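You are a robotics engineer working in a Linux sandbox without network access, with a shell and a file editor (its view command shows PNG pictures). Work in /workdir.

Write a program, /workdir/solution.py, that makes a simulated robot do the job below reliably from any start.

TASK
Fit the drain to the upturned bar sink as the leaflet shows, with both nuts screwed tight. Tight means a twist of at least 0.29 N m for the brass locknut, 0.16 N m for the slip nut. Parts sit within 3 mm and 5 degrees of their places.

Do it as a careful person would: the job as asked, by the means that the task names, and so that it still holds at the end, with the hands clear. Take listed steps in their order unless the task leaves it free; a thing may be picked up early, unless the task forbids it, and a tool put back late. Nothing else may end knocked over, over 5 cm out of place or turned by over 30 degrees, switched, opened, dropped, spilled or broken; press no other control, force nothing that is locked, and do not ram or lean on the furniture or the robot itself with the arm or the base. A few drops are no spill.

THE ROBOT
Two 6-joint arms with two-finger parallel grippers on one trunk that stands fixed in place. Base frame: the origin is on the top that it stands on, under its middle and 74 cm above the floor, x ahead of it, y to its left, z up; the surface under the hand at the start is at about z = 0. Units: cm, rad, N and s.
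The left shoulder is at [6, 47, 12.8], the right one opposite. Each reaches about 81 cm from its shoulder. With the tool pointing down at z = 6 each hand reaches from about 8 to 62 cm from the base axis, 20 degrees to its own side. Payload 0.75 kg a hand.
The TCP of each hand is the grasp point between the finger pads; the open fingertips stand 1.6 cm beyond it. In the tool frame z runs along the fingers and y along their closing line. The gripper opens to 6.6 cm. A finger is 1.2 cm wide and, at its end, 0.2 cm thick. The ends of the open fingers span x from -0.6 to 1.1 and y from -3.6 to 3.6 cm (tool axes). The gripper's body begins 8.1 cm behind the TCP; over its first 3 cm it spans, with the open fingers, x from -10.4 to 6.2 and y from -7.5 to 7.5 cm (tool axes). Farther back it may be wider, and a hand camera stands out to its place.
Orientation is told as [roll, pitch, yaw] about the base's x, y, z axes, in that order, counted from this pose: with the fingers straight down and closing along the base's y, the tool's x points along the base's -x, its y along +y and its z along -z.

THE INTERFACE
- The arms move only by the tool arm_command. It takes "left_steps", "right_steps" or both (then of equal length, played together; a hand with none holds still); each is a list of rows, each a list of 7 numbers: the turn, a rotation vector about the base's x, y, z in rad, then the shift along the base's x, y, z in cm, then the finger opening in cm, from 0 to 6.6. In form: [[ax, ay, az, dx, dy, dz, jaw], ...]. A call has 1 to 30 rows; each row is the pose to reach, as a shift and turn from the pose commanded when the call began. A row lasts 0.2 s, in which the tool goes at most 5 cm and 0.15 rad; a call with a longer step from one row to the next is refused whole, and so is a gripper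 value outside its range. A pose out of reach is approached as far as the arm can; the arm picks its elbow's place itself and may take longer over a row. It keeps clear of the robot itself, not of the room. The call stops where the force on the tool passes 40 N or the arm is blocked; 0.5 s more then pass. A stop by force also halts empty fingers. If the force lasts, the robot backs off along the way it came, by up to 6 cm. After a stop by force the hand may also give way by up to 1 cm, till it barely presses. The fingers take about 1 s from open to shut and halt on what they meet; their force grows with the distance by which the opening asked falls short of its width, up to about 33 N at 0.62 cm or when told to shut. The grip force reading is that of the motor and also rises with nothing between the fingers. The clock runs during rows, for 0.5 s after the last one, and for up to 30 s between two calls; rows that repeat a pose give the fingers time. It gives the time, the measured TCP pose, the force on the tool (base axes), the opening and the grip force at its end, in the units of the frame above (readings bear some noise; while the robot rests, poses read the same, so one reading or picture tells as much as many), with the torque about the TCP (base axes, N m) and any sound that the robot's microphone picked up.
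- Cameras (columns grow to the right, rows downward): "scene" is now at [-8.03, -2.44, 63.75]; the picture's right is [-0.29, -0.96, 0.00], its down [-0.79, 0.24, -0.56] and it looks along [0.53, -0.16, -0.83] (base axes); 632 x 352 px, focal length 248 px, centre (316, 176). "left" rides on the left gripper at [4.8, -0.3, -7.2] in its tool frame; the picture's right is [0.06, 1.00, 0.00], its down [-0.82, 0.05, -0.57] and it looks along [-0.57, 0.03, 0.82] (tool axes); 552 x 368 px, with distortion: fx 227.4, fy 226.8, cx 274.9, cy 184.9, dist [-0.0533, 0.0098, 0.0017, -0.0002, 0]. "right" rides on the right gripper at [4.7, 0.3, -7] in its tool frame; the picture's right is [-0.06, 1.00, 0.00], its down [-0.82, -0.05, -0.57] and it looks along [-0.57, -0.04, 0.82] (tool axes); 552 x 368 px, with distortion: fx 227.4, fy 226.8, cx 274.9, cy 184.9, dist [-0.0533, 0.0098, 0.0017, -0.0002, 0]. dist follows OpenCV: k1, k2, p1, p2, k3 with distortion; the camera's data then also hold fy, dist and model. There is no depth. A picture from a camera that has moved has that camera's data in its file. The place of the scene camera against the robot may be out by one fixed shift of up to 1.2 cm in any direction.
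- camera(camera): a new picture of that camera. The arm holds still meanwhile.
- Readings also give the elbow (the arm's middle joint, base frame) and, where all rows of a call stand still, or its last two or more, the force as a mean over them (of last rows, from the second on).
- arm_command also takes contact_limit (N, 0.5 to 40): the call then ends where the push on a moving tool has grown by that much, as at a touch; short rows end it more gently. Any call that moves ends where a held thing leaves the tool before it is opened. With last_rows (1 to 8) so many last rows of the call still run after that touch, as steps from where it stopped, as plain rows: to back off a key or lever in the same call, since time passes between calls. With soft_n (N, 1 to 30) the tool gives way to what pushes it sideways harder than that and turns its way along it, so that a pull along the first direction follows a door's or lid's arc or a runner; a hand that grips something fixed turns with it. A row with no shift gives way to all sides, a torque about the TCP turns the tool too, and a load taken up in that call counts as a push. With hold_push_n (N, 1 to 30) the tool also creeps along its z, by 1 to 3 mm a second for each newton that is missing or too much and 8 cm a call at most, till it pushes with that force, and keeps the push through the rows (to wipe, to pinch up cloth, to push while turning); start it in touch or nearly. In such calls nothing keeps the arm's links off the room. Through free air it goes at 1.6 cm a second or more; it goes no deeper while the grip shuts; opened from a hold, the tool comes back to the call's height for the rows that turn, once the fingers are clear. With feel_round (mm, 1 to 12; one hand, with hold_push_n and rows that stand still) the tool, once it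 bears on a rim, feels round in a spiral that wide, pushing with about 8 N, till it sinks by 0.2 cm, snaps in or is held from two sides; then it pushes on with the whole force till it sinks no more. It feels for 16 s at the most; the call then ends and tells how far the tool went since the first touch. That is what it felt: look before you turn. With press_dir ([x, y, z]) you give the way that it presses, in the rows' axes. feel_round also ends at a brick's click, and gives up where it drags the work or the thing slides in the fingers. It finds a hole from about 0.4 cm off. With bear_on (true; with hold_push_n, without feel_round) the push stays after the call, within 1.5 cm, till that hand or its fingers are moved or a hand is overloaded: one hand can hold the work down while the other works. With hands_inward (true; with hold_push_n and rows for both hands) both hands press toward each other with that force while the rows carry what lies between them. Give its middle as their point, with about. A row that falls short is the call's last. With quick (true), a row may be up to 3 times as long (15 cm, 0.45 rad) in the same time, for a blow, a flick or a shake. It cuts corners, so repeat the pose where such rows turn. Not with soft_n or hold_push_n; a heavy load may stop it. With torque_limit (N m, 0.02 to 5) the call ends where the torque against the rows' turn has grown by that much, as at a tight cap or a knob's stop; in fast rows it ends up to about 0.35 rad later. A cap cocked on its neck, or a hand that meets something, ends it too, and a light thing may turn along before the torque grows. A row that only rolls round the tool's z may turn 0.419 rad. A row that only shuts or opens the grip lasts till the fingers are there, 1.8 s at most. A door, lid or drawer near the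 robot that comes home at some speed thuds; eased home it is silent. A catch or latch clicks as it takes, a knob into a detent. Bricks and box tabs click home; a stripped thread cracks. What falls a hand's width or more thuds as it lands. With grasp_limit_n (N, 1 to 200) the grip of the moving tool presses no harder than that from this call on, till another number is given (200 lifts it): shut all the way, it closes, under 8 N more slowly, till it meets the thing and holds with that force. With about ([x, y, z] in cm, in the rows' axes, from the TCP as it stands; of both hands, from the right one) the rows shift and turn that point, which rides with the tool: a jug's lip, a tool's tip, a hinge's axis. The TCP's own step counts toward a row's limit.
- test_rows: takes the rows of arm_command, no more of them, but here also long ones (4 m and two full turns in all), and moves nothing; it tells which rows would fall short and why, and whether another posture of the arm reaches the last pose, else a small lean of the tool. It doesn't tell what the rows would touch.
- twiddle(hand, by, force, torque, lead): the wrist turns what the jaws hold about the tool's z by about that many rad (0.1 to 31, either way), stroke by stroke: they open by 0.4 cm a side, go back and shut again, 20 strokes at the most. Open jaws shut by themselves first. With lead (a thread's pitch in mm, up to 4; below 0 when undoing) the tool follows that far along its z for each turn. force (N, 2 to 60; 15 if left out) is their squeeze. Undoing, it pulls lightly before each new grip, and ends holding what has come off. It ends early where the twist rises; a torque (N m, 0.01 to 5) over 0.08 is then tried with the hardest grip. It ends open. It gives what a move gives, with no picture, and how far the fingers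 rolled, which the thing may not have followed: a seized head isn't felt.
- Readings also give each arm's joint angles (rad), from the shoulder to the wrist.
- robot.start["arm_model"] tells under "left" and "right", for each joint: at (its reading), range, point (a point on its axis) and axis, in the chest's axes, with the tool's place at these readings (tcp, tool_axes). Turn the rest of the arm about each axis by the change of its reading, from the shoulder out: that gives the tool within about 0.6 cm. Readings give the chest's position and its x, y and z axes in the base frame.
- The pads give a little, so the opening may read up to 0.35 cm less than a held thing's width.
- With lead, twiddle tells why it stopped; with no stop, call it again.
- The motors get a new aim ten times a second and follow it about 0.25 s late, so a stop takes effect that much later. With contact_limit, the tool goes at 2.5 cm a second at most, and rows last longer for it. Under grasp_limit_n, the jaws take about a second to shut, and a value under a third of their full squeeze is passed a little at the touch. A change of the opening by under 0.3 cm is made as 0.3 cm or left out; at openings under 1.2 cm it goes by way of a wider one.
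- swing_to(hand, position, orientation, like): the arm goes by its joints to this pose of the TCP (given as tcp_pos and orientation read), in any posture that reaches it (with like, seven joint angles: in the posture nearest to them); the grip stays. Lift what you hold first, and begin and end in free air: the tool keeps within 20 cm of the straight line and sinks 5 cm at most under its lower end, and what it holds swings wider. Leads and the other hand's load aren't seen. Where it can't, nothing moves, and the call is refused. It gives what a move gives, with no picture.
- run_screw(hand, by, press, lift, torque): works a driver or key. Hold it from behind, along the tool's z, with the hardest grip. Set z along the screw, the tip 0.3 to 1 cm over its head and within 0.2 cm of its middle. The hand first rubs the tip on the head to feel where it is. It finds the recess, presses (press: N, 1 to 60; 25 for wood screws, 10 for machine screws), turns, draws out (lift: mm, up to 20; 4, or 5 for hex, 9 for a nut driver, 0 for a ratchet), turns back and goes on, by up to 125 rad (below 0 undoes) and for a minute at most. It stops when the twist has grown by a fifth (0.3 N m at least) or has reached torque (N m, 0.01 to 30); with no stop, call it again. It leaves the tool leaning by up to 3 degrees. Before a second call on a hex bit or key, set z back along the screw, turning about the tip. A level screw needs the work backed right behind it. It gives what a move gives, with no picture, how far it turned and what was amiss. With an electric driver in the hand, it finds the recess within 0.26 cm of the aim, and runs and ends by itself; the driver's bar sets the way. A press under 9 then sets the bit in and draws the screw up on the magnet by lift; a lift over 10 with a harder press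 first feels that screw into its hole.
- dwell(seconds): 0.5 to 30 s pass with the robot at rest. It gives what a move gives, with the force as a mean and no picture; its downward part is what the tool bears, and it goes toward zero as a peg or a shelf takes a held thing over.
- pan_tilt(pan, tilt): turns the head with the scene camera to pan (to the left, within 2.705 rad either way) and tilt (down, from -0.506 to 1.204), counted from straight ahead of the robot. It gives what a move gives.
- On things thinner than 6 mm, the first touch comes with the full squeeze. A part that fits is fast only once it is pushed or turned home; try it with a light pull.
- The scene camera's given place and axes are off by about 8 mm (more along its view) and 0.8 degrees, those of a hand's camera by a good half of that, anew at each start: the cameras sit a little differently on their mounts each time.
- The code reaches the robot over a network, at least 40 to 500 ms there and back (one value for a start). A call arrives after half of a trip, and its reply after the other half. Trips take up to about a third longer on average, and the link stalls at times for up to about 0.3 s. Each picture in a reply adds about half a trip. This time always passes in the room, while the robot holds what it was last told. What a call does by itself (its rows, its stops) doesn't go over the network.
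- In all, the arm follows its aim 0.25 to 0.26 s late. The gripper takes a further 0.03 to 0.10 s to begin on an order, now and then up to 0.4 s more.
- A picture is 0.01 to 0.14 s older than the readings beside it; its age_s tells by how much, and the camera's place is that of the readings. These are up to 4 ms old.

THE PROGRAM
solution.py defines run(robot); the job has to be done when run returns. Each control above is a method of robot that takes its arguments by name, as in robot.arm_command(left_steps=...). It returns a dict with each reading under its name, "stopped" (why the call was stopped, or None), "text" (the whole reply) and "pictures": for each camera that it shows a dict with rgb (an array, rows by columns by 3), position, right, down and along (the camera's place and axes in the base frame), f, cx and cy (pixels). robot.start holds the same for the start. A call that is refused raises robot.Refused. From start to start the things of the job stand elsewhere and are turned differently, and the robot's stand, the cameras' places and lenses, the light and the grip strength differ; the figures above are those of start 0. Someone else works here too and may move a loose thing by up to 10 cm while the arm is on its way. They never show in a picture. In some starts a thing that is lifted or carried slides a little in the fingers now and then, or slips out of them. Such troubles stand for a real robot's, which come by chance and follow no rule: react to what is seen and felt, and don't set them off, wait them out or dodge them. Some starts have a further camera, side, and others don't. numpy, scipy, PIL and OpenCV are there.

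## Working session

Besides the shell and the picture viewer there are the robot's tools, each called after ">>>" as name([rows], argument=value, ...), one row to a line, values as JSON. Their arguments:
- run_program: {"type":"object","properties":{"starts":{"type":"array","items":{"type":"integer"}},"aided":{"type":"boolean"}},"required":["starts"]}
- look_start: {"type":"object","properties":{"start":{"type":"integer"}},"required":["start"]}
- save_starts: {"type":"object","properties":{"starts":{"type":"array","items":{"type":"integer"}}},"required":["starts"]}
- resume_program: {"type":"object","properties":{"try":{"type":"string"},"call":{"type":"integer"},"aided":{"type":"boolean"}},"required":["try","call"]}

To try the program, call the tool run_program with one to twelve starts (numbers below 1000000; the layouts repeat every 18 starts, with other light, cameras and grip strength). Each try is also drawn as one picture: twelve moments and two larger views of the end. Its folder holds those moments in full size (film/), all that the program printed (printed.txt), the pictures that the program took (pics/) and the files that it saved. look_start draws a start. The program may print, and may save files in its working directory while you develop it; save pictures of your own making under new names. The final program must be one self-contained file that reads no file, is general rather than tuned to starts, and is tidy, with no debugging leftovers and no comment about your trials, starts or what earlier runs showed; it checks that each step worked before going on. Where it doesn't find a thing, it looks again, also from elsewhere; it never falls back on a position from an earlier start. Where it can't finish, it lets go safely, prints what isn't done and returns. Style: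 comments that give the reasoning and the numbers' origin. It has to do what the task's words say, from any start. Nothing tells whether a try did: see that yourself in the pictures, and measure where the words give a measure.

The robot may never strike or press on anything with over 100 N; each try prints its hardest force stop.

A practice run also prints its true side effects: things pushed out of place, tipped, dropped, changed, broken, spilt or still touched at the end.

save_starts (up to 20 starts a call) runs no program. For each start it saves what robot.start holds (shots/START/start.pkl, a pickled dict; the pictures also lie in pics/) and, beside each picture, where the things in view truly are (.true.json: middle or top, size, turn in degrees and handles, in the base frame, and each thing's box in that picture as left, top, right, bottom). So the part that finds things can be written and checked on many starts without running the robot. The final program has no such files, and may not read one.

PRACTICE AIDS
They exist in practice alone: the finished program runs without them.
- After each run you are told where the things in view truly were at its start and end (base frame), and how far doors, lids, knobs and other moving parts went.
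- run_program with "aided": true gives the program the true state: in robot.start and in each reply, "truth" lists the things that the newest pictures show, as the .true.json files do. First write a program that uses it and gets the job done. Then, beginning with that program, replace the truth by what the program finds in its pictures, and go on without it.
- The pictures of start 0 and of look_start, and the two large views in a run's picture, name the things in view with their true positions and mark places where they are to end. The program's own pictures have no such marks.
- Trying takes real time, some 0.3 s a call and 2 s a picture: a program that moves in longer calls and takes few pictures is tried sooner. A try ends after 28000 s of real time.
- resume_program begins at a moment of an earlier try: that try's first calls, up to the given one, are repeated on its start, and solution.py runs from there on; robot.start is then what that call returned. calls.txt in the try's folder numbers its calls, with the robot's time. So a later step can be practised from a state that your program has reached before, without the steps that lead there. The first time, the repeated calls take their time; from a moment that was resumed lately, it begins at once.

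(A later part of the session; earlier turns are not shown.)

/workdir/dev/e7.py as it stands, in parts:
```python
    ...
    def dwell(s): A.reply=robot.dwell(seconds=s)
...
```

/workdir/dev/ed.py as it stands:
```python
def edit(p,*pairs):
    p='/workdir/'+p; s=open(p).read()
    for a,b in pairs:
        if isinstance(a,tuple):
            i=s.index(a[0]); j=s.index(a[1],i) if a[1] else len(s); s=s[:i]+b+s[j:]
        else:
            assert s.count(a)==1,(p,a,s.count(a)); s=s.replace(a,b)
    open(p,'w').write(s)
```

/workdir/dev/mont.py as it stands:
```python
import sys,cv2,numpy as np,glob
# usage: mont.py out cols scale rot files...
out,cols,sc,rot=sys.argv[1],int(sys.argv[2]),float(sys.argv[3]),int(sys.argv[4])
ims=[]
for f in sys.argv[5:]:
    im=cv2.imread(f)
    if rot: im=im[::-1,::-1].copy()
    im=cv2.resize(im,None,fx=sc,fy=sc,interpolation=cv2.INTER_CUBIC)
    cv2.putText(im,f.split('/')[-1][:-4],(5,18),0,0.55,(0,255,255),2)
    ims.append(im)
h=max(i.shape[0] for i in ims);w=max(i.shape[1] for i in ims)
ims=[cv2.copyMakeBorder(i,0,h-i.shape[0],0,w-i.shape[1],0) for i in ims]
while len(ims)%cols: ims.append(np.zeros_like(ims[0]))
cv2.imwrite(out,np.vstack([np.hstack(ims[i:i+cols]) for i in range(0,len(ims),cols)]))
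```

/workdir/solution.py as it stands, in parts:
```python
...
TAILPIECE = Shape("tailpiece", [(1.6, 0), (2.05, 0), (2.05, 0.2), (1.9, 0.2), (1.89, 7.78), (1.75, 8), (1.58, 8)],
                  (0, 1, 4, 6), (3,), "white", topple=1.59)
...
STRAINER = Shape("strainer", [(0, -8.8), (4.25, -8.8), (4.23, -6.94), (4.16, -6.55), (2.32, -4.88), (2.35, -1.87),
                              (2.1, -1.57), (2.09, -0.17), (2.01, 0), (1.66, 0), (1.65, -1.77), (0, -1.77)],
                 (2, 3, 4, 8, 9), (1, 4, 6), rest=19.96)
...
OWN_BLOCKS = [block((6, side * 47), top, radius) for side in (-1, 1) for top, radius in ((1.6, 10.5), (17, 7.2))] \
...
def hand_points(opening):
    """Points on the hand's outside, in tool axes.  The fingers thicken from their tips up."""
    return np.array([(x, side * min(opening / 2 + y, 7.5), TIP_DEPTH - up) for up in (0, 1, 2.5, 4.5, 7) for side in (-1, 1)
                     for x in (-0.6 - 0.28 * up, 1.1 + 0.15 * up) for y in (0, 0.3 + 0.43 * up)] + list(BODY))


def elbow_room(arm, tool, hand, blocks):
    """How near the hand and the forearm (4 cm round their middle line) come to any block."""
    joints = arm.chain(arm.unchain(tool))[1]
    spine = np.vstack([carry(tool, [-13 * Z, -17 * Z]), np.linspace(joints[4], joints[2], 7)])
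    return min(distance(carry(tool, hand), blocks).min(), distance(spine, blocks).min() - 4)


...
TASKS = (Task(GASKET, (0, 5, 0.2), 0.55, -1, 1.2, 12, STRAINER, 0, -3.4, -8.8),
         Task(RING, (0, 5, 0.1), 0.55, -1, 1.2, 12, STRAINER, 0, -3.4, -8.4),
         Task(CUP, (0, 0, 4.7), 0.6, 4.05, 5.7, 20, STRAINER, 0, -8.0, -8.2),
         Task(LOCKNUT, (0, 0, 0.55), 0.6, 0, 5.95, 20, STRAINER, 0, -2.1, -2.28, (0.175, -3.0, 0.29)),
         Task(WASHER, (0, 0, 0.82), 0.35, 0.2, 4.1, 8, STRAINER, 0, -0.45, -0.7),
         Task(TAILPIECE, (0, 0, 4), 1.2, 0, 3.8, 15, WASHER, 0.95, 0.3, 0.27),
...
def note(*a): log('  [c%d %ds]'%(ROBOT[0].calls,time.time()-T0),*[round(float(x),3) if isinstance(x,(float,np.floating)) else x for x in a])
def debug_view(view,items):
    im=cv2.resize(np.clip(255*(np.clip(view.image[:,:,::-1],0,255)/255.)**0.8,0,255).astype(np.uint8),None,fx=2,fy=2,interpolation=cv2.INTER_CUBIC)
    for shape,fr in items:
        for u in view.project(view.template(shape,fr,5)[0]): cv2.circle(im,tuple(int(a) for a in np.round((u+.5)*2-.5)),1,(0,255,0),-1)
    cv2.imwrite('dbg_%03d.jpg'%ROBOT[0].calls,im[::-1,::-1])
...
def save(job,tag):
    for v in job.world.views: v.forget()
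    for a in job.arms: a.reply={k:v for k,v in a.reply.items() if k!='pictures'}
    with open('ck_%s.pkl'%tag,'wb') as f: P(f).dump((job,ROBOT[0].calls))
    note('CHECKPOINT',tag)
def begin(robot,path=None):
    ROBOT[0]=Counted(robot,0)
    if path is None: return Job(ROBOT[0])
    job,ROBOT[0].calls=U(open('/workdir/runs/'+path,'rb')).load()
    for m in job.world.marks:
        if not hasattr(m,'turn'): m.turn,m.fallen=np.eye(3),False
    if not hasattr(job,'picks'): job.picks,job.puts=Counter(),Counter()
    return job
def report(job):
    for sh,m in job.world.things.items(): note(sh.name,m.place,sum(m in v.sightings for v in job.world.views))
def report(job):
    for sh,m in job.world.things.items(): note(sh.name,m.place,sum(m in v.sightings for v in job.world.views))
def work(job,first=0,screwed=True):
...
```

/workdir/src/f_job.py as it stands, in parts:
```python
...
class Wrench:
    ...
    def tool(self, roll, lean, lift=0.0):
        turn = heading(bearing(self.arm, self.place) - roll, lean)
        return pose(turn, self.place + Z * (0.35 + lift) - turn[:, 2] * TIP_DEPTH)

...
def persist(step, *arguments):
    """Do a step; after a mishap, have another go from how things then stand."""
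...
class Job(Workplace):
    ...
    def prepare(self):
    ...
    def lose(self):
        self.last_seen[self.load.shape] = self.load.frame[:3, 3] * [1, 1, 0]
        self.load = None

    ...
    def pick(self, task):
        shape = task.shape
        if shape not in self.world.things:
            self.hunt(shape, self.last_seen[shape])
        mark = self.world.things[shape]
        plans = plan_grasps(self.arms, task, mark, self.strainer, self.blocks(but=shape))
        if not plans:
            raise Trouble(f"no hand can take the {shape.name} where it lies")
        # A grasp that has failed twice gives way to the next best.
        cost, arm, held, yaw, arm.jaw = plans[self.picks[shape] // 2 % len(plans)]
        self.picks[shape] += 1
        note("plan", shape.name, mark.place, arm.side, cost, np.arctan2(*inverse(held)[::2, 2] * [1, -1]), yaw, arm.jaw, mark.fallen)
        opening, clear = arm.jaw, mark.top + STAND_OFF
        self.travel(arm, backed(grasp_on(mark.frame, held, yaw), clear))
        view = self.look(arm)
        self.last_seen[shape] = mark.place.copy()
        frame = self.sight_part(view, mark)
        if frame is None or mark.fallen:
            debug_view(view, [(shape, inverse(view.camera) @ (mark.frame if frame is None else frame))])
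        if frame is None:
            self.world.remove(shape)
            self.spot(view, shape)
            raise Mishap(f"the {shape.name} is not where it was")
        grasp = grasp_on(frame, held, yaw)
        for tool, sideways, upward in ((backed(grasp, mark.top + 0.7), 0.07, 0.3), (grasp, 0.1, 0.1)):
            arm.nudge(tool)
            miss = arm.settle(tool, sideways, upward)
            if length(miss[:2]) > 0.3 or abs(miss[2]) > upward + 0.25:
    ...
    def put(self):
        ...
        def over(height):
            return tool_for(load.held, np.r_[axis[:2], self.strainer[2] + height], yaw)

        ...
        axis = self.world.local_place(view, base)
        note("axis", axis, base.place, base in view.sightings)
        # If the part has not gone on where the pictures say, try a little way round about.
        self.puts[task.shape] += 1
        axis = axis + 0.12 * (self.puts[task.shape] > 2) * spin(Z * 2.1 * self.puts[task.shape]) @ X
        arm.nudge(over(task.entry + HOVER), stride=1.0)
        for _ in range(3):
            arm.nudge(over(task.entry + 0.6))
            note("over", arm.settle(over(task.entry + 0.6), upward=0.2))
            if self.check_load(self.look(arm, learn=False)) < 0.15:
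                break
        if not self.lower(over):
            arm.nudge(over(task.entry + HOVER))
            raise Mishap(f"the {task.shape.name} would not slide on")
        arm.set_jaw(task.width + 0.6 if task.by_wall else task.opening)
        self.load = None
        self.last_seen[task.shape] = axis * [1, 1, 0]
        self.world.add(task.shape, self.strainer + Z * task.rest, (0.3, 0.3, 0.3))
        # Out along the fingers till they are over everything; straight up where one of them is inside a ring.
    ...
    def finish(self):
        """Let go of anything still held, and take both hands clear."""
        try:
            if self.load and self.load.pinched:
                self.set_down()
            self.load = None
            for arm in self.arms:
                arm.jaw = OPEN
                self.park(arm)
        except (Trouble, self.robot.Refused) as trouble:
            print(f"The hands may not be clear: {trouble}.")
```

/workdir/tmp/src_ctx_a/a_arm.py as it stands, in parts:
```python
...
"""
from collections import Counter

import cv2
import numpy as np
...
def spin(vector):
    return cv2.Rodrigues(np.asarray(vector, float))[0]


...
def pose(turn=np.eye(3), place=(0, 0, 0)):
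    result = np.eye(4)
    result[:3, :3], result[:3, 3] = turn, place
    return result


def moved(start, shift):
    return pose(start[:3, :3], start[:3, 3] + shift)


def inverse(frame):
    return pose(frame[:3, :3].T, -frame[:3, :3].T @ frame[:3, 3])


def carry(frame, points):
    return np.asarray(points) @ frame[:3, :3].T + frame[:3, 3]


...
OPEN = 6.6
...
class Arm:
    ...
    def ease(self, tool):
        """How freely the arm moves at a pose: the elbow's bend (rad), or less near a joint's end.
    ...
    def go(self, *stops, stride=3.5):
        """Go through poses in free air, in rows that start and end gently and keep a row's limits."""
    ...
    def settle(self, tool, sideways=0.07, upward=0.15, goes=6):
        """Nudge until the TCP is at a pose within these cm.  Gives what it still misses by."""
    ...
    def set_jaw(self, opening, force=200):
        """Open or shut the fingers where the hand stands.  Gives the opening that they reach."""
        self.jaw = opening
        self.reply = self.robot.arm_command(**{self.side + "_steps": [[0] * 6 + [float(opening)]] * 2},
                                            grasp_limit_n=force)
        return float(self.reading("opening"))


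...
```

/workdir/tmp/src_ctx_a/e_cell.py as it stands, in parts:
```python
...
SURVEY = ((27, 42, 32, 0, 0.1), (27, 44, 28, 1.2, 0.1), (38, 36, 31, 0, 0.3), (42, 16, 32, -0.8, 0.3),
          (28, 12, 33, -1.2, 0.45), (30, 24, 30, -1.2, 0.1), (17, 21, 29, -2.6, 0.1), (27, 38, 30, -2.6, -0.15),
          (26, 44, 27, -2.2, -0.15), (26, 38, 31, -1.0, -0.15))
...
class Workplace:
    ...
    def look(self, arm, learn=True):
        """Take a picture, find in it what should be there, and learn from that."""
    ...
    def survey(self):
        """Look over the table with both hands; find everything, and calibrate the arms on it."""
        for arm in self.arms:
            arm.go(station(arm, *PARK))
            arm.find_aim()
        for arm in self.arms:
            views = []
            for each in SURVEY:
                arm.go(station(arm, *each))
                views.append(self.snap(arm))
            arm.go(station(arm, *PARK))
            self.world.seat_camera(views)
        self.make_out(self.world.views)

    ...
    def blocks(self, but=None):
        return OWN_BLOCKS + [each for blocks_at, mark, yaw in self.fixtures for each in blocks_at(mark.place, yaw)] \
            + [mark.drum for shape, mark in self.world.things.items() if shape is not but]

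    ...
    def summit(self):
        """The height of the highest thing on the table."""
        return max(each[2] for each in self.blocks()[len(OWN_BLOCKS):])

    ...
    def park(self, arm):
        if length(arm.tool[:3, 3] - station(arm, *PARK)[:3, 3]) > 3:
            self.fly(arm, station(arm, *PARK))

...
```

```bash
cd /workdir; cat > src/g_run.py <<'EOF'


def run(robot):
    job = Job(robot)
    steps = [("find the parts", job.prepare)]
    for task in TASKS:
        steps.append((f"put on the {task.shape.name}", partial(persist, job.fit, task)))
        if task.thread:
            steps.append((f"screw the {task.shape.name} tight", partial(persist, job.screw, task)))
    for count, (name, step) in enumerate(steps):
        try:
            step()
        except Exception as trouble:
            # Whatever went wrong, the hands are still to be taken clear.
            print(f"Could not {name}: {trouble}.\nNot done: {', '.join(name for name, _ in steps[count:])}.")
            break
    else:
        print("The drain is fitted: each part was seen in its place, and both nuts are tight.")
    job.finish()
EOF
cat > tmp/e.py <<'EOF'
exec(open('/workdir/dev/ed.py').read())
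edit('src/a_arm.py',("from collections import Counter\n","from collections import Counter\nfrom functools import partial\n"))
edit('src/e_cell.py',
("return max(each[2] for each in self.blocks()[len(OWN_BLOCKS):])","return max([STRAINER.rest] + [each[2] for each in self.blocks()[len(OWN_BLOCKS):]])"),
("""            for each in SURVEY:
                arm.go(""","""            for each in SURVEY:
                # A move that falls short costs only a view: each picture bears the pose that it was taken from.
                arm.go("""))
edit('src/f_job.py',
("""        if frame is None or mark.fallen:
            debug_view(view, [(shape, inverse(view.camera) @ (mark.frame if frame is None else frame))])
""","""        debug_view(view, [(shape, inverse(view.camera) @ (mark.frame if frame is None else frame))]) if frame is None or mark.fallen else None
"""),
("""            note("over", arm.settle(over(task.entry + 0.6), upward=0.2))
""","""            arm.settle(over(task.entry + 0.6), upward=0.2)
            note("over", arm.tool[:3, 3] - over(task.entry + 0.6)[:3, 3])
"""),
("cost, arm, held, yaw, arm.jaw = plans[","_, arm, held, yaw, arm.jaw = plans["),
("arm.side, cost, np.arctan2","arm.side, _, np.arctan2"),
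("""            for arm in self.arms:
                arm.jaw = OPEN
                self.park(arm)
""","""            for arm in self.arms:
                if arm.jaw == 0:
                    arm.set_jaw(OPEN)
                self.park(arm)
"""))
EOF
python3 tmp/e.py
cat > dev/r4.py <<'EOF'
def topple(job,rng):
    task=TASKS[5]; persist(job.pick,task); L=job.load; arm=L.arm
    mid=carry(L.frame,TAILPIECE.middle); tool=arm.tool; best=None
    for s in rng.permutation([-1,1]):
        R=spin(tool[:3,1]*s*0.75); t=pose(R@tool[:3,:3],np.r_[mid[:2],5.3]+R@(tool[:3,3]-mid))
        sc=min(arm.ease(t)/0.2,elbow_room(arm,t,hand_points(4),job.blocks())/2,carry(t,hand_points(4))[:,2].min()/1.5,1)
        if best is None or sc>best[0]: best=(sc,t)
    arm.go(moved(best[1],Z*3)); arm.go(best[1],stride=1.5); arm.set_jaw(OPEN); job.lose(); job.robot.dwell(seconds=2); arm.go(moved(arm.tool,Z*9)); job.look(arm,learn=False); note('TOPPLED',best[0])
def run(robot):
    job=begin(robot); rng=np.random.default_rng(int(abs(robot.start['left_tcp_pos'][0])*1000))
    job.prepare(); report(job); save(job,'0')
    if int(os.getcwd().split('start')[-1].split('/')[0] if 'start' in os.getcwd() else rng.integers(2))%2==SAB:
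        try:
            topple(job,rng); persist(job.hunt,TAILPIECE,job.last_seen[TAILPIECE])
        except Trouble as t: note('SABOTAGE FAILED',t)
        job.picks.clear(); save(job,'sab')
    note('cwd',os.getcwd())
    work(job)
SAB=0
EOF
dev/mk.sh dev/r4.py; grep -c . solution.py
```

```text
1552
```

>>> run_program(starts=[72,73,74,75,76,77,79,82,83,85,86,88], aided=true)

```text
start 72: the program ran to its end; ended at 795 s after 440 calls; force stops 0; side effects: none; picture: runs/021_start72/film.png
truly, at the start (base frame, cm): rubber gasket middle [27.0, 22.5, 1.8], turned -90.0 degrees; friction ring middle [42.0, 22.5, 1.7], turned -90.0 degrees; pressure cup middle [43.6, -35.3, 2.6], turned -83.0 degrees; sealing washer middle [17.9, -35.7, 0.8], turned 71.0 degrees; flanged tailpiece middle [38.9, -48.8, 4.0], turned 68.0 degrees; brass locknut middle [30.1, -33.8, 0.6], turned -110.0 degrees; slip nut middle [34.8, 33.9, 0.8], turned -61.0 degrees
truly, at the end (base frame, cm): rubber gasket middle [32.6, -5.0, 11.4], turned -103.0 degrees; friction ring middle [32.5, -5.1, 11.7], turned -141.0 degrees; pressure cup middle [32.5, -5.1, 14.4], turned -85.0 degrees; sealing washer middle [32.5, -5.0, 20.1], turned -157.0 degrees; flanged tailpiece middle [32.5, -5.0, 24.2], turned 154.0 degrees; brass locknut middle [32.5, -5.0, 17.5], turned -105.0 degrees; slip nut middle [32.5, -5.0, 20.1], turned -131.0 degrees; drain leaflet middle [61.9, 24.9, 13.3], turned -93.0 degrees
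Going at it again: the tailpiece lies the other way round.
ALL DONE

start 73: the program ran to its end; ended at 1095 s after 540 calls; force stops 1, the hardest at 40 N; side effects: none; picture: runs/021_start73/film.png
truly, at the start (base frame, cm): rubber gasket middle [17.0, 27.5, 1.8], turned -90.0 degrees; friction ring middle [32.0, 27.5, 1.7], turned -90.0 degrees; pressure cup middle [40.9, -19.6, 2.6], turned -43.0 degrees; sealing washer middle [11.9, -22.0, 0.8], turned -1.0 degrees; flanged tailpiece middle [45.2, -35.7, 4.0], turned 119.0 degrees; brass locknut middle [23.3, -27.5, 0.6], turned 9.0 degrees; slip nut middle [24.4, 45.3, 0.8], turned 133.0 degrees; drain leaflet middle [50.3, 24.1, 13.3], turned -94.0 degrees
truly, at the end (base frame, cm): rubber gasket middle [22.4, 0.0, 11.4], turned -73.0 degrees; friction ring middle [22.6, 0.0, 11.7], turned -163.0 degrees; pressure cup middle [22.5, -0.1, 14.4], turned -31.0 degrees; flanged tailpiece middle [22.5, 0.1, 24.2], turned 130.0 degrees; brass locknut middle [22.5, 0.0, 17.5], turned 6.0 degrees; slip nut middle [22.5, 0.0, 20.1], turned 154.0 degrees; drain leaflet middle [50.3, 24.1, 13.3], turned -94.0 degrees
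Going at it again: the left arm was stopped on its way (stopped in row 8 (left hand): the held thing left the tool; the commanded pose is now the measured one).
Going at it again: the fingers missed the rubber gasket.
Going at it again: the fingers did not get down to the rubber gasket.
Going at it again: the friction ring slipped out of the fingers.
Going at it again: the sealing washer is not where it was.
ALL DONE

start 74: the program ran to its end; ended at 872 s after 585 calls; force stops 0; side effects: none; picture: runs/021_start74/film.png
truly, at the start (base frame, cm): rubber gasket middle [17.0, 27.5, 1.8], turned -90.0 degrees; friction ring middle [32.0, 27.5, 1.7], turned -90.0 degrees; pressure cup middle [19.7, -35.9, 2.6], turned 156.0 degrees; sealing washer middle [30.6, -17.2, 0.8], turned -106.0 degrees; flanged tailpiece middle [43.8, -7.3, 4.0], turned 40.0 degrees; brass locknut middle [17.1, -22.8, 0.6], turned 73.0 degrees; slip nut middle [23.7, 40.3, 0.8], turned -77.0 degrees; drain leaflet middle [50.8, 22.9, 13.3], turned -91.0 degrees
truly, at the end (base frame, cm): friction ring middle [22.5, 0.0, 11.7], turned -18.0 degrees; pressure cup middle [22.5, -0.2, 14.4], turned 67.0 degrees; flanged tailpiece middle [22.5, -0.1, 24.3], turned -141.0 degrees; brass locknut middle [22.5, 0.0, 17.5], turned -157.0 degrees; slip nut middle [22.5, 0.0, 20.1], turned 174.0 degrees; drain leaflet middle [50.8, 22.9, 13.3], turned -91.0 degrees
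Going at it again: the sealing washer would not slide on.
Going at it again: the sealing washer would not slide on.
Going at it again: the sealing washer would not slide on.
ALL DONE

start 75: the program ran to its end; ended at 800 s after 481 calls; force stops 0; side effects: none; picture: runs/021_start75/film.png
truly, at the start (base frame, cm): rubber gasket middle [27.0, 37.5, 1.8], turned -90.0 degrees; friction ring middle [42.0, 37.5, 1.7], turned -90.0 degrees; pressure cup middle [47.4, -21.0, 2.6], turned -122.0 degrees; sealing washer middle [17.7, -14.8, 0.8], turned -131.0 degrees; flanged tailpiece middle [34.1, -16.8, 4.0], turned 153.0 degrees; brass locknut middle [18.7, -24.9, 0.6], turned -167.0 degrees; slip nut middle [26.7, 54.3, 0.8], turned 70.0 degrees; drain leaflet middle [60.5, 35.9, 13.3], turned -86.0 degrees
truly, at the end (base frame, cm): rubber gasket middle [32.6, 10.1, 11.4], turned -150.0 degrees; friction ring middle [32.4, 9.9, 11.7], turned 24.0 degrees; pressure cup middle [32.5, 9.9, 14.4], turned -127.0 degrees; flanged tailpiece middle [32.5, 10.0, 24.3], turned 140.0 degrees; brass locknut middle [32.5, 10.0, 17.5], turned 121.0 degrees; slip nut middle [32.5, 10.0, 20.1], turned 19.0 degrees; drain leaflet middle [60.5, 35.9, 13.3], turned -86.0 degrees
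Going at it again: the left arm was stopped on its way (stopped in row 9 (left hand): the held thing left the tool; the commanded pose is now the measured one).
Going at it again: the right arm was stopped on its way (stopped in row 11 (right hand): the held thing left the tool; the commanded pose is now the measured one).
Going at it again: the right arm was stopped on its way (stopped in row 4 (right hand): the held thing left the tool; the commanded pose is now the measured one).
ALL DONE

start 76: the program ran to its end; ended at 564 s after 357 calls; force stops 0; side effects: none; picture: runs/021_start76/film.png
truly, at the start (base frame, cm): rubber gasket middle [22.0, 32.5, 1.8], turned -90.0 degrees; friction ring middle [37.0, 32.5, 1.7], turned -90.0 degrees; pressure cup middle [45.0, -19.8, 2.6], turned -42.0 degrees; sealing washer middle [21.5, -28.5, 0.8], turned -119.0 degrees; flanged tailpiece middle [32.5, -28.6, 4.0], turned -166.0 degrees; brass locknut middle [4.1, -10.0, 0.6], turned -54.0 degrees; slip nut middle [27.3, 49.8, 0.8], turned 137.0 degrees; drain leaflet middle [55.9, 39.7, 13.3], turned -90.0 degrees
truly, at the end (base frame, cm): rubber gasket middle [27.6, 5.1, 11.4], turned -154.0 degrees; friction ring middle [27.6, 5.1, 11.7], turned 26.0 degrees; pressure cup middle [27.5, 5.0, 14.4], turned -13.0 degrees; sealing washer middle [27.6, 5.0, 20.1], turned -143.0 degrees; flanged tailpiece middle [30.9, -20.3, 2.0], turned 148.0 degrees; brass locknut middle [27.5, 5.0, 17.5], turned -136.0 degrees; slip nut middle [27.3, 49.8, 0.8], turned 137.0 degrees; drain leaflet middle [55.9, 39.7, 13.3], turned -90.0 degrees
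Going at it again: the tailpiece is not where it was.
Going at it again: the sealing washer would not slide on.
Going at it again: the tailpiece lies the other way round.
TROUBLE no hand can take the tailpiece where it lies

start 77: the program ran to its end; ended at 671 s after 426 calls; force stops 0; side effects: none; picture: runs/021_start77/film.png
truly, at the start (base frame, cm): rubber gasket middle [22.0, 22.5, 1.8], turned -90.0 degrees; friction ring middle [37.0, 22.5, 1.7], turned -90.0 degrees; pressure cup middle [47.0, -42.2, 2.6], turned -79.0 degrees; sealing washer middle [29.1, -43.8, 0.8], turned 43.0 degrees; flanged tailpiece middle [47.0, -30.5, 4.0], turned 20.0 degrees; brass locknut middle [3.8, -16.9, 0.6], turned -9.0 degrees; slip nut middle [26.6, 38.7, 0.8], turned -130.0 degrees; drain leaflet middle [55.3, 30.1, 13.3], turned -92.0 degrees
truly, at the end (base frame, cm): rubber gasket middle [27.4, -5.0, 11.4], turned 152.0 degrees; friction ring middle [27.6, -5.0, 11.7], turned -156.0 degrees; pressure cup middle [27.5, -5.1, 14.4], turned -106.0 degrees; flanged tailpiece middle [27.5, -5.0, 24.3], turned -7.0 degrees; brass locknut middle [27.5, -5.0, 17.5], turned -70.0 degrees; slip nut middle [27.5, -5.0, 20.1], turned -119.0 degrees; drain leaflet middle [55.3, 30.1, 13.3], turned -92.0 degrees
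ALL DONE

start 79: the program ran to its end; ended at 908 s after 464 calls; force stops 0; side effects: none; picture: runs/021_start79/film.png
truly, at the start (base frame, cm): rubber gasket middle [22.0, 37.5, 1.8], turned -90.0 degrees; friction ring middle [37.0, 37.5, 1.7], turned -90.0 degrees; pressure cup middle [30.4, -20.8, 2.6], turned 50.0 degrees; sealing washer middle [47.2, 2.7, 0.8], turned 31.0 degrees; flanged tailpiece middle [16.9, -12.4, 4.0], turned 7.0 degrees; slip nut middle [35.9, 58.5, 0.8], turned 119.0 degrees; drain leaflet middle [54.5, 34.9, 13.3], turned -89.0 degrees
truly, at the end (base frame, cm): rubber gasket middle [27.5, 9.9, 11.4], turned 65.0 degrees; friction ring middle [27.5, 10.0, 11.7], turned 28.0 degrees; pressure cup middle [27.4, 10.0, 14.4], turned 40.0 degrees; flanged tailpiece middle [27.5, 10.1, 24.2], turned -30.0 degrees; brass locknut middle [27.5, 10.0, 17.5], turned -59.0 degrees; slip nut middle [27.5, 10.0, 20.1], turned -132.0 degrees; drain leaflet middle [54.5, 34.9, 13.3], turned -89.0 degrees
Going at it again: the left arm was stopped on its way (stopped in row 7 (left hand): the held thing left the tool; the commanded pose is now the measured one).
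Going at it again: the rubber gasket slipped out of the fingers.
ALL DONE

start 82: the program ran to its end; ended at 987 s after 567 calls; force stops 0; side effects: none; picture: runs/021_start82/film.png
truly, at the start (base frame, cm): rubber gasket middle [27.0, 27.5, 1.8], turned -90.0 degrees; friction ring middle [42.0, 27.5, 1.7], turned -90.0 degrees; pressure cup middle [50.9, -22.2, 2.6], turned -128.0 degrees; sealing washer middle [14.6, -23.8, 0.8], turned -66.0 degrees; flanged tailpiece middle [41.9, -45.5, 4.0], turned 65.0 degrees; brass locknut middle [31.4, -31.8, 0.6], turned -157.0 degrees; slip nut middle [39.4, 40.6, 0.8], turned -61.0 degrees; drain leaflet middle [60.8, 26.2, 13.3], turned -94.0 degrees
truly, at the end (base frame, cm): rubber gasket middle [32.5, 0.1, 11.4], turned -111.0 degrees; friction ring middle [32.5, 0.1, 11.7], turned 82.0 degrees; pressure cup middle [32.5, -0.1, 14.4], turned -107.0 degrees; flanged tailpiece middle [32.5, -0.1, 24.3], turned 143.0 degrees; brass locknut middle [32.5, 0.0, 17.5], turned -141.0 degrees; slip nut middle [32.5, 0.0, 20.1], turned -72.0 degrees; drain leaflet middle [60.8, 26.2, 13.3], turned -94.0 degrees
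Going at it again: the tailpiece lies the other way round.
ALL DONE

start 83: the program ran to its end; ended at 351 s after 216 calls; force stops 0; side effects: none; picture: runs/021_start83/film.png
truly, at the start (base frame, cm): rubber gasket middle [27.0, 22.5, 1.8], turned -90.0 degrees; friction ring middle [42.0, 22.5, 1.7], turned -90.0 degrees; pressure cup middle [50.3, -29.3, 2.6], turned 32.0 degrees; sealing washer middle [48.3, -46.7, 0.8], turned 79.0 degrees; flanged tailpiece middle [22.5, -26.1, 4.0], turned 33.0 degrees; brass locknut middle [30.9, -29.4, 0.6], turned -89.0 degrees; slip nut middle [43.7, 41.2, 0.8], turned 132.0 degrees
truly, at the end (base frame, cm): rubber gasket middle [32.5, -5.1, 11.4], turned -101.0 degrees; friction ring middle [32.4, -5.1, 11.7], turned -121.0 degrees; pressure cup middle [32.6, -5.0, 14.4], turned 29.0 degrees; sealing washer middle [48.3, -46.7, 0.8], turned 79.0 degrees; flanged tailpiece middle [21.5, -26.5, 4.0], turned 34.0 degrees; brass locknut middle [32.5, -5.1, 17.5], turned -52.0 degrees; slip nut middle [43.7, 41.2, 0.8], turned 132.0 degrees; drain leaflet middle [61.6, 28.8, 13.3], turned -86.0 degrees
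Going at it again: the right arm was stopped on its way (stopped in row 11 (right hand): the held thing left the tool; the commanded pose is now the measured one).
TROUBLE the locknut does not sit in its place

start 85: the program ran to its end; ended at 844 s after 539 calls; force stops 0; side effects: none; picture: runs/021_start85/film.png
truly, at the start (base frame, cm): rubber gasket middle [17.0, 32.5, 1.8], turned -90.0 degrees; friction ring middle [32.0, 32.5, 1.7], turned -90.0 degrees; pressure cup middle [30.2, -32.4, 2.6], turned -158.0 degrees; sealing washer middle [18.2, -23.0, 0.8], turned -99.0 degrees; flanged tailpiece middle [36.1, -14.4, 4.0], turned -117.0 degrees; brass locknut middle [6.5, -31.3, 0.6], turned -107.0 degrees; slip nut middle [19.9, 50.4, 0.8], turned -9.0 degrees; drain leaflet middle [50.1, 31.8, 13.3], turned -91.0 degrees
truly, at the end (base frame, cm): friction ring middle [22.4, 4.9, 11.7], turned 26.0 degrees; pressure cup middle [22.6, 5.1, 14.4], turned -130.0 degrees; flanged tailpiece middle [22.4, 5.0, 24.2], turned -105.0 degrees; brass locknut middle [22.5, 5.0, 17.5], turned 100.0 degrees; slip nut middle [22.5, 5.0, 20.1], turned 9.0 degrees; drain leaflet middle [50.1, 31.8, 13.3], turned -91.0 degrees
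Going at it again: the pressure cup slipped out of the fingers.
Going at it again: the slip nut would not slide on.
ALL DONE

start 86: the program ran to its end; ended at 779 s after 455 calls; force stops 0; side effects: none; picture: runs/021_start86/film.png
truly, at the start (base frame, cm): rubber gasket middle [22.0, 27.5, 1.8], turned -90.0 degrees; friction ring middle [37.0, 27.5, 1.7], turned -90.0 degrees; pressure cup middle [45.9, -23.2, 2.6], turned 176.0 degrees; sealing washer middle [1.6, -23.5, 0.8], turned -14.0 degrees; flanged tailpiece middle [32.0, -42.4, 4.0], turned 81.0 degrees; brass locknut middle [23.7, -24.7, 0.6], turned 92.0 degrees; slip nut middle [26.2, 46.9, 0.8], turned -48.0 degrees; drain leaflet middle [54.9, 33.7, 13.3], turned -88.0 degrees
truly, at the end (base frame, cm): rubber gasket middle [27.5, 0.0, 11.4], turned -116.0 degrees; friction ring middle [27.4, 0.0, 11.7], turned -156.0 degrees; pressure cup middle [27.6, 0.0, 14.4], turned -158.0 degrees; flanged tailpiece middle [27.4, 0.0, 24.3], turned -174.0 degrees; brass locknut middle [27.5, 0.0, 17.5], turned 98.0 degrees; slip nut middle [27.5, 0.0, 20.1], turned 165.0 degrees; drain leaflet middle [54.9, 33.7, 13.3], turned -88.0 degrees
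Going at it again: the tailpiece lies the other way round.
ALL DONE

start 88: the program ran to its end; ended at 840 s after 435 calls; force stops 0; side effects: none; picture: runs/021_start88/film.png
truly, at the start (base frame, cm): rubber gasket middle [27.0, 27.5, 1.8], turned -90.0 degrees; friction ring middle [42.0, 27.5, 1.7], turned -90.0 degrees; pressure cup middle [54.0, -4.3, 2.6], turned -156.0 degrees; sealing washer middle [48.0, -26.3, 0.8], turned 101.0 degrees; flanged tailpiece middle [57.3, -20.0, 4.0], turned 80.0 degrees; brass locknut middle [11.7, -23.8, 0.6], turned -34.0 degrees; slip nut middle [27.6, 49.6, 0.8], turned -68.0 degrees; drain leaflet middle [60.6, 35.5, 13.3], turned -93.0 degrees
truly, at the end (base frame, cm): rubber gasket middle [32.6, 0.1, 11.4], turned -113.0 degrees; friction ring middle [32.4, -0.1, 11.7], turned -154.0 degrees; pressure cup middle [32.5, 0.1, 14.4], turned -175.0 degrees; sealing washer middle [32.7, -0.1, 21.1], turned 76.0 degrees; flanged tailpiece middle [55.5, -21.7, 2.0], turned 143.0 degrees; brass locknut middle [32.5, 0.0, 17.5], turned -150.0 degrees; slip nut middle [27.6, 49.6, 0.8], turned -68.0 degrees; drain leaflet middle [60.6, 35.5, 13.3], turned -93.0 degrees
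Going at it again: the friction ring slipped out of the fingers.
Going at it again: the sealing washer slipped out of the fingers.
TROUBLE no hand can take the sealing washer where it lies
```

```bash
cd /workdir; grep -v "turn \|^      truth" runs/021_start83/log.txt | tail -50 | cut -c1-260
```

```text
  [c145 453s] over [-0.003 -0.057  0.008]
  [c146 454s] held [-0.002 -0.    -0.    -0.    -0.001] 0.907
  [c147 457s] down -0.182 [ 0.047  0.014 -0.079] [3.3 4.8 1.2]
  [c148 459s] down -0.964 [0.035 0.005 0.005] [3.4 5.2 1. ]
  [c149 461s] down -1.745 [ 0.034 -0.035  0.126] [3.1 5.7 0.5]
  [c150 463s] down -2.527 [-0.026  0.045  0.097] [2.4 4.  0.6]
  [c151 465s] down -3.309 [-0.044  0.085 -0.168] [ 2.   3.7 -0.7]
  [c152 467s] down -4.091 [-0.052 -0.084  0.02 ] [2.6 5.1 0.1]
  [c153 470s] down -4.873 [0.089 0.021 0.162] [2.1 3.8 1.2]
  [c154 472s] down -5.655 [-0.009  0.02  -0.056] [ 3.   3.7 -0.3]
  [c156 477s] down -6.436 [-0.105  0.03  -0.059] [ 1.4  2.8 -0.9]
  [c157 479s] down -7.218 [-0.02  -0.043 -0.077] [2.3 4.6 0.4]
  [c159 483s] down -8.0 [ 0.024  0.014 -0.146] [ 0.5 -0.5 -0.3]
  [c160 485s] held [-0.003 -0.001 -0.001  0.002  0.001] 0.839
  [c160 485s] let go? [ 0.012  0.011 -0.144] 0.003
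  [c164 497s] seat pressure cup [ 0.16  -0.032 -0.025] 0.005 0.838 True
  [c164 497s] CHECKPOINT 3
  [c164 498s] plan locknut [ 31.326 -29.179   0.002] right 0.199 0.1 2.443 6.6 False
  [c171 517s] grip locknut [-0.013  0.012  0.047] [-0.14   0.007 -0.002] 5.84 17.8
  [c173 522s] held [-0.035  0.002 -0.024  0.001 -0.003] 0.865
  [c174 529s] STOPPED arm_command stopped in row 11 (right hand): the held thing left the tool; the commanded pose is now the measured one t: 280.4 | left_tcp_pos: [30.85, 42.96, 33.97] | left_orientation: [0.026, -0.094, -0.021] | left_contact_force: [0.7, -0
  [c174 529s] MISHAP the right arm was stopped on its way (stopped in row 11 (right hand): the held thing left the tool; the commanded pose is now the measured one)
  [c177 535s] aim right [ 0.27  -8.689 -8.634  2.262 -0.325  0.664] [ 4.432  6.855 -5.083  2.657 -2.392  4.715] [-0.505  1.248 -0.776  0.865 -0.014  1.147]
  [c179 542s] spot locknut [(0.33, True, array([ 26.987, -24.176,   0.899]), array([-0.021, -0.306,  0.952])), (0.33, True, array([ 27.054, -24.219,   0.96 ]), array([-0.181, -0.27 ,  0.946])), (0.3, True, array([ 26.974, -24.189,   0.946]), array([ 0.025, -0.
  [c179 543s] plan locknut [ 26.987 -24.176   0.899] right 2.844 -0.3 2.094 6.6 True
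  [c181 551s] ends [(np.float64(0.8199052132701422), array([-0.025, -0.235,  0.972]))]
  [c184 557s] grip locknut [-0.051  0.011  0.077] [-0.161  0.015  0.036] 6.04 18.4
  [c186 562s] held [ 0.005 -0.015 -0.104  0.011 -0.047] 0.668
  [c189 578s] held [ 0.03   0.008  0.004  0.021 -0.024] 0.679
  [c189 578s] axis [32.844 -4.862 19.991] [32.865 -4.842 19.985] True
  [c192 584s] over [ 0.002  0.057 -0.158]
  [c193 586s] held [-0.014 -0.003 -0.026 -0.029  0.063] 0.597
  [c194 588s] over [-0.02  -0.04  -0.046]
  [c195 590s] held [ 0.009  0.005  0.02   0.022 -0.045] 0.688
  [c197 594s] over [-0.002 -0.003  0.031]
  [c198 595s] held [ 0.002 -0.003  0.015  0.027 -0.03 ] 0.691
  [c199 598s] down -0.075 [ 0.011 -0.044  0.086] [3.3 4.7 0.8]
  [c200 600s] down -0.75 [0.015 0.    0.171] [2.4 5.4 0.5]
  [c201 602s] down -1.425 [-0.113  0.012 -0.069] [-0.2  0.6  0.6]
  [c202 604s] down -2.1 [0.016 0.049 0.155] [-0.1  1.2  0.3]
  [c203 606s] held [-0.022  0.004 -0.029 -0.047  0.075] 0.711
  [c203 606s] let go? [0.033 0.065 0.176] 0.089
  [c205 612s] held [-0.004 -0.006  0.008 -0.006  0.001] 0.675
  [c205 612s] let go? [0.079 0.074 0.138] 0.016
  [c209 625s] seat locknut [ 0.047 -0.015 -0.763] 0.007 0.804 True
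  [c211 630s] seat locknut [ 0.022  0.011 -0.776] 0.007 0.871 True
  [c213 637s] seat locknut [ 0.015 -0.038 -0.861] 0.009 0.822 True
  [c215 643s] seat locknut [ 0.037  0.016 -0.77 ] 0.003 0.839 True
  [c215 643s] TROUBLE the locknut does not sit in its place
  [c215 643s] CHECKPOINT trouble
```

```bash
cd /workdir; sed -n '/plan sealing/,$p' runs/021_start88/log.txt | cut -c1-260; echo; sed -n '/plan sealing/,/CHECKPOINT 5/p' runs/021_start74/log.txt | cut -c1-220
```

```text
  [c364 1207s] plan sealing washer [ 47.501 -26.361  -0.004] right 0.318 0.3 0.873 5.5 False
  [c371 1221s] grip sealing washer [ 0.069 -0.063  0.082] [0.152 0.08  0.079] 3.97 8.2
      truth c372 sealing washer [47.6, -26.6, 4.5] 1
  [c373 1225s] held [ 0.13   0.008  0.054 -0.004 -0.015] 0.923
      truth c374 sealing washer [36.7, -2.2, 22.2] 1
  [c375 1234s] held [-0.012  0.005  0.018  0.004  0.001] 0.944
  [c375 1234s] axis [32.433 -0.153 20.005] [32.164  0.072 19.98 ] True
      truth c376 sealing washer [32.9, -0.3, 22.9] 1
      truth c377 sealing washer [32.8, -0.3, 21.5] 1
  [c377 1239s] over [-0.023 -0.017 -0.004]
  [c378 1241s] held [ 0.027 -0.002 -0.044 -0.002  0.011] 0.894
  [c380 1244s] down 0.075 [ 0.041  0.078 -0.025] [-1.7 -2.8 -0.8]
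      truth c383 sealing washer [32.7, -0.2, 20.7] 5
  [c383 1248s] down -0.45 [-0.101  0.039  0.169] [1.  4.6 6.8]
  [c384 1250s] held [-0.037  0.018 -0.182 -0.081  0.011] 0.863
  [c384 1250s] let go? [-0.058 -0.006  0.357] 0.079
      truth c385 sealing washer [32.7, -0.2, 20.8] 2
      truth c387 sealing washer [32.7, -0.2, 20.7] 5
  [c388 1266s] held [-0.038  0.013 -0.178 -0.095 -0.003] 0.826
  [c388 1266s] let go? [-0.016 -0.015  0.347] 0.092
      truth c389 sealing washer [33.0, -0.2, 21.2] 86
  [c389 1277s] STOPPED arm_command stopped in row 3 (right hand): the held thing left the tool; the commanded pose is now the measured one t: 699.7 | left_tcp_pos: [30.7, 42.64, 33.99] | left_orientation: [-0.047, -0.058, 0.068] | left_contact_force: [0.5, 0.9
      truth c392 sealing washer [33.6, -0.6, 21.6] 82
  [c393 1283s] MISHAP the sealing washer slipped out of the fingers
      truth c394 sealing washer [32.7, -0.1, 21.1] 76
  [c396 1289s] aim right [  0.902   3.164 -42.226  -2.908  14.819   4.015] [ 6.569 11.562 -4.597  0.24  -0.51   9.38 ] [-3.852  1.469  8.837  4.12  -2.588 -4.222]
  [c398 1296s] spot sealing washer [(0.16, True, array([ 5.257, -4.005,  0.946]), array([-0.43 ,  0.491,  0.757])), (0.16, True, array([ 51.929, -25.098,   1.078]), array([0.346, 0.663, 0.664])), (0.02, False, array([51.179, 17.037,  0.   ]), array([0., 0., 1.
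  [c401 1307s] spot sealing washer [(0.11, True, array([ 43.687, -24.134,   1.184]), array([ 0.783, -0.125,  0.61 ])), (0.04, True, array([ 43.325, -23.037,   1.07 ]), array([0.265, 0.689, 0.675]))]
  [c404 1317s] spot sealing washer [(0.07, True, array([24.882, 23.755,  1.044]), array([-0.042,  0.719,  0.694])), (0.05, True, array([42.186, 25.291,  0.996]), array([-0.589, -0.357,  0.725])), (0.04, True, array([43.728, 24.523,  1.049]), array([0.661, 0.29
  [c407 1327s] spot sealing washer [(0.08, True, array([2.045, 6.566, 1.07 ]), array([-0.1  , -0.732,  0.674])), (0.06, True, array([5.054, 4.728, 1.064]), array([-0.533, -0.505,  0.679])), (0.04, True, array([5.354, 2.309, 1.008]), array([-0.694, -0.041,  0.7
  [c410 1338s] spot sealing washer [(0.15, False, array([26.739, 27.796,  0.   ]), array([0., 0., 1.])), (0.03, False, array([23.541, 27.01 ,  0.   ]), array([0., 0., 1.]))]
  [c413 1349s] spot sealing washer [(0.07, True, array([43.422, 14.66 ,  1.077]), array([ 0.051, -0.744,  0.666])), (0.04, True, array([ 25.75 , -26.787,   0.995]), array([-0.423,  0.543,  0.725])), (0.02, True, array([ 25.888, -29.407,   0.939]), array([0.185
  [c416 1363s] spot sealing washer [(0.06, True, array([-0.561, -3.788,  0.881]), array([-0.009,  0.608,  0.794])), (0.03, True, array([ 24.33 , -14.06 ,   1.064]), array([-0.211,  0.706,  0.676])), (0.03, True, array([ 20.842, -13.489,   0.883]), array([0.358
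  [c419 1380s] spot sealing washer [(0.06, True, array([-5.705, 19.128,  1.037]), array([-0.719, -0.002,  0.695])), (0.06, True, array([ 4.829, -0.014,  1.002]), array([-0.523,  0.452,  0.722])), (0.03, True, array([10.239, 39.031,  1.069]), array([-0.576, -0.
  [c422 1394s] spot sealing washer [(0.11, True, array([ 52.704, -25.699,   1.054]), array([-0.283,  0.672,  0.684])), (0.04, True, array([ 34.963, -16.466,   0.971]), array([-0.36 ,  0.571,  0.738])), (0.03, True, array([ 22.463, -13.77 ,   0.996]), array([ 0
  [c425 1405s] spot sealing washer [(0.08, True, array([35.506, 28.541,  1.106]), array([ 0.761, -0.044,  0.648])), (0.06, True, array([21.243, 28.883,  1.003]), array([ 0.691, -0.041,  0.722])), (0.03, True, array([21.521, 28.602,  0.987]), array([ 0.484, -0.
  [c428 1417s] spot sealing washer [(0.0, True, array([  3.452, -64.623,   1.007]), array([ 0.453, -0.527,  0.719]))]
  [c431 1431s] spot sealing washer [(0.09, True, array([36.175, 28.608,  1.006]), array([ 0.681, -0.132,  0.72 ])), (0.08, True, array([-5.615,  7.635,  0.954]), array([-0.657,  0.049,  0.753])), (0.04, True, array([43.108, 14.685,  0.997]), array([-0.607, -0.
  [c434 1443s] spot sealing washer [(0.2, False, array([ 53.204, -24.491,   0.   ]), array([0., 0., 1.])), (0.16, True, array([ 28.379, -16.554,   0.963]), array([-0.133,  0.655,  0.744])), (0.12, True, array([ 53.095, -25.405,   0.914]), array([-0.412,  0.477
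  [c434 1446s] TROUBLE no hand can take the sealing washer where it lies
  [c434 1446s] CHECKPOINT trouble

  [c308 859s] plan sealing washer [ 30.369 -16.879  -0.005] right 8.002 0.6 2.094 4.9 False
  [c315 879s] grip sealing washer [ 0.005  0.031 -0.056] [ 0.107  0.027 -0.046] 3.93 7.5
      truth c316 sealing washer [30.1, -17.4, 4.8] 1
  [c317 884s] held [ 0.047  0.011 -0.151  0.002 -0.003] 0.964
      truth c318 sealing washer [18.1, 1.4, 23.5] 1
  [c319 896s] held [ 0.013  0.004  0.015  0.003 -0.003] 0.886
  [c319 896s] axis [22.215  0.149 19.975] [22.212  0.168 19.987] True
      truth c320 sealing washer [22.3, -0.1, 22.8] 0
      truth c321 sealing washer [22.5, 0.0, 21.6] 0
  [c321 903s] over [0.018 0.043 0.154]
  [c322 904s] held [ 0.006  0.002 -0.001  0.001  0.003] 0.946
      truth c323 sealing washer [22.4, 0.1, 20.8] 0
  [c323 906s] down 0.075 [-0.036  0.11  -0.104] [0.3 0.6 1.3]
  [c327 914s] down -0.45 [-0.01   0.148  0.314] [1.3 2.7 1.9]
  [c331 921s] down -0.45 [-0.16   0.144  0.316] [-3.7 -2.9 11.1]
  [c335 929s] down -0.45 [-0.02   0.001  0.32 ] [-2.9 -8.3 19.1]
  [c339 937s] down -0.45 [0.119 0.136 0.318] [ 2.5  2.8 19.5]
  [c343 943s] down -0.45 [-0.032  0.274  0.316] [ 0.6  4.5 19.1]
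      truth c344 sealing washer [22.7, -0.3, 20.9] 3
  [c344 946s] MISHAP the sealing washer would not slide on
      truth c345 sealing washer [18.3, 1.6, 22.7] 0
  [c346 953s] held [-0.005 -0.003  0.006 -0.002 -0.003] 0.916
  [c346 953s] axis [22.202  0.166 20.011] [22.21   0.168 19.988] True
      truth c347 sealing washer [22.3, -0.4, 21.7] 2
      truth c348 sealing washer [22.4, -0.2, 20.9] 1
  [c354 969s] over [ 0.081  0.005 -0.073]
  [c355 970s] held [ 0.011  0.002 -0.013  0.002  0.003] 0.952
  [c356 973s] down 0.075 [-0.006 -0.035  0.083] [0.7 4.7 0.3]
  [c360 980s] down -0.45 [0.003 0.008 0.304] [-0.6 -0.7  8.5]
  [c364 986s] down -0.45 [-0.152  0.001  0.296] [-4.7 -8.  13. ]
  [c368 994s] down -0.45 [0.039 0.061 0.306] [ -2.9 -11.7   8.9]
  [c372 1002s] down -0.45 [ 0.01  -0.051  0.296] [ 1.4 -2.7 11.4]
  [c376 1008s] down -0.45 [-0.115  0.119  0.31 ] [-5.5 -8.3 18. ]
      truth c377 sealing washer [22.8, -0.3, 22.2] 1
  [c377 1011s] MISHAP the sealing washer would not slide on
      truth c378 sealing washer [18.3, 1.3, 23.3] 0
  [c379 1018s] held [-0.005 -0.001  0.005 -0.    -0.003] 0.922
  [c379 1018s] axis [22.2    0.161 19.987] [22.208  0.168 19.988] True
      truth c380 sealing washer [22.5, 0.2, 22.2] 1
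      truth c381 sealing washer [22.5, 0.1, 21.2] 1
  [c382 1025s] over [-0.018 -0.006 -0.126]
  [c383 1027s] held [ 0.008  0.001 -0.009  0.001  0.003] 0.952
  [c385 1031s] down 0.075 [-0.042 -0.095 -0.196] [-1.9 -5.1  0.1]
  [c389 1038s] down -0.45 [-0.08   0.182  0.293] [ 0.2  4.  10.8]
  [c393 1046s] down -0.45 [-0.214  0.201  0.309] [-3.6 -1.3 12.8]
  [c397 1054s] down -0.45 [-0.057  0.071  0.304] [ -7.1 -11.5  11.8]
  [c401 1062s] down -0.45 [0.018 0.005 0.308] [-1.5 -5.1 15.8]
  [c405 1070s] down -0.45 [-0.15   0.136  0.295] [-4.4 -3.6 23.1]
  [c406 1072s] MISHAP the sealing washer would not slide on
      truth c407 sealing washer [18.3, 1.4, 22.8] 0
  [c408 1080s] held [ 0.002 -0.001 -0.005  0.002 -0.013] 0.924
  [c408 1080s] axis [22.18   0.151 20.011] [22.205  0.171 19.988] True
      truth c409 sealing washer [22.2, -0.2, 22.4] 1
      truth c410 sealing washer [22.4, -0.1, 20.7] 2
      truth c415 sealing washer [22.4, 0.1, 21.5] 1
  [c415 1097s] over [ 0.054 -0.025  0.078]
  [c416 1098s] held [ 0.011 -0.001 -0.013 -0.002  0.01 ] 0.933
      truth c417 sealing washer [22.3, -0.1, 20.7] 0
  [c418 1103s] down 0.075 [-0.042 -0.107 -0.23 ] [-0.9 -2.4 -0.2]
  [c422 1110s] down -0.45 [-0.008  0.036  0.305] [-1.6 -3.7 13.4]
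  [c426 1117s] down -0.45 [-0.159  0.039  0.31 ] [-5.1 -5.2 14.3]
  [c430 1124s] down -0.45 [ 0.09  -0.006  0.297] [ -5.3 -13.5  21.5]
  [c434 1130s] down -0.45 [0.138 0.084 0.305] [ 0.3 -6.2 13.6]
  [c438 1136s] down -0.45 [-0.005  0.208  0.272] [-2.  -2.1 11.2]
  [c439 1137s] held [ 0.021 -0.004 -0.044  0.008  0.   ] 0.964
  [c439 1137s] let go? [-0.019  0.023  0.298] 0.007
  [c443 1145s] seat sealing washer [0.082 0.005 0.007] 0.006 0.905 True
  [c443 1145s] CHECKPOINT 5
```

```bash
cd /workdir; grep "truth.*locknut" runs/021_start83/log.txt; ls runs/021_start83/ | tr '\n' ' '; python3 dev/mont.py tmp/m.png 2 0.7 0 runs/021_start83/dbg_173.jpg runs/021_start83/dbg_181.jpg runs/021_start83/dbg_203.jpg runs/021_start83/dbg_209.jpg;  grep -h "^      truth" runs/0{19,21}*/log.txt | awk '$NF>100' | head -20
```

```text
      truth c172 brass locknut [30.6, -29.5, 4.7] 1
      truth c174 brass locknut [26.6, -24.5, 1.6] 159
      truth c185 brass locknut [26.4, -24.8, 6.3] 160
      truth c187 brass locknut [30.4, -10.6, 24.9] 173
      truth c188 brass locknut [30.6, -10.2, 22.9] 174
      truth c190 brass locknut [32.4, -5.1, 22.3] 175
      truth c191 brass locknut [32.4, -4.9, 21.3] 175
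      truth c194 brass locknut [32.4, -5.2, 21.0] 171
      truth c196 brass locknut [32.5, -5.0, 20.8] 174
      truth c200 brass locknut [32.4, -5.1, 19.9] 176
      truth c201 brass locknut [32.3, -5.1, 19.0] 176
      truth c204 brass locknut [32.5, -5.1, 18.5] 171
      truth c206 brass locknut [32.5, -5.1, 17.5] 180
calls.txt ck_0.pkl ck_1.pkl ck_2.pkl ck_3.pkl ck_trouble.pkl dbg_081.jpg dbg_083.jpg dbg_089.jpg dbg_097.jpg dbg_101.jpg dbg_111.jpg dbg_113.jpg dbg_116.jpg dbg_122.jpg dbg_126.jpg dbg_140.jpg dbg_142.jpg dbg_146.jpg dbg_160.jpg dbg_164.jpg dbg_173.jpg dbg_179.jpg dbg_181.jpg dbg_186.jpg dbg_189.jpg dbg_193.jpg dbg_195.jpg dbg_198.jpg dbg_203.jpg dbg_205.jpg dbg_209.jpg dbg_211.jpg dbg_213.jpg dbg_215.jpg film film.png log.txt pics printed.txt solution.py       truth c156 rubber gasket [17.1, 26.9, 0.4] 178
      truth c167 rubber gasket [16.9, 27.1, 4.0] 178
      truth c169 rubber gasket [27.2, -0.1, 22.3] 179
      truth c172 rubber gasket [27.5, 0.0, 20.9] 179
      truth c179 rubber gasket [27.4, 0.0, 20.0] 179
      truth c181 rubber gasket [27.5, 0.0, 18.2] 177
      truth c182 rubber gasket [27.4, 0.0, 17.4] 177
      truth c183 rubber gasket [27.3, 0.1, 16.5] 177
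      truth c185 rubber gasket [27.4, 0.0, 11.4] 180
      truth c90 rubber gasket [17.8, 31.7, 1.5] 167
      truth c132 rubber gasket [17.6, 31.7, 7.7] 166
      truth c134 rubber gasket [27.3, 11.3, 24.5] 177
      truth c135 rubber gasket [22.7, -0.2, 22.1] 179
      truth c138 rubber gasket [22.3, -0.1, 20.7] 178
      truth c142 rubber gasket [22.3, 0.0, 19.4] 179
      truth c143 rubber gasket [22.3, 0.0, 18.3] 179
      truth c145 rubber gasket [22.3, 0.0, 16.7] 179
      truth c147 rubber gasket [22.4, 0.0, 11.4] 180
      truth c174 brass locknut [26.6, -24.5, 1.6] 159
      truth c185 brass locknut [26.4, -24.8, 6.3] 160
```

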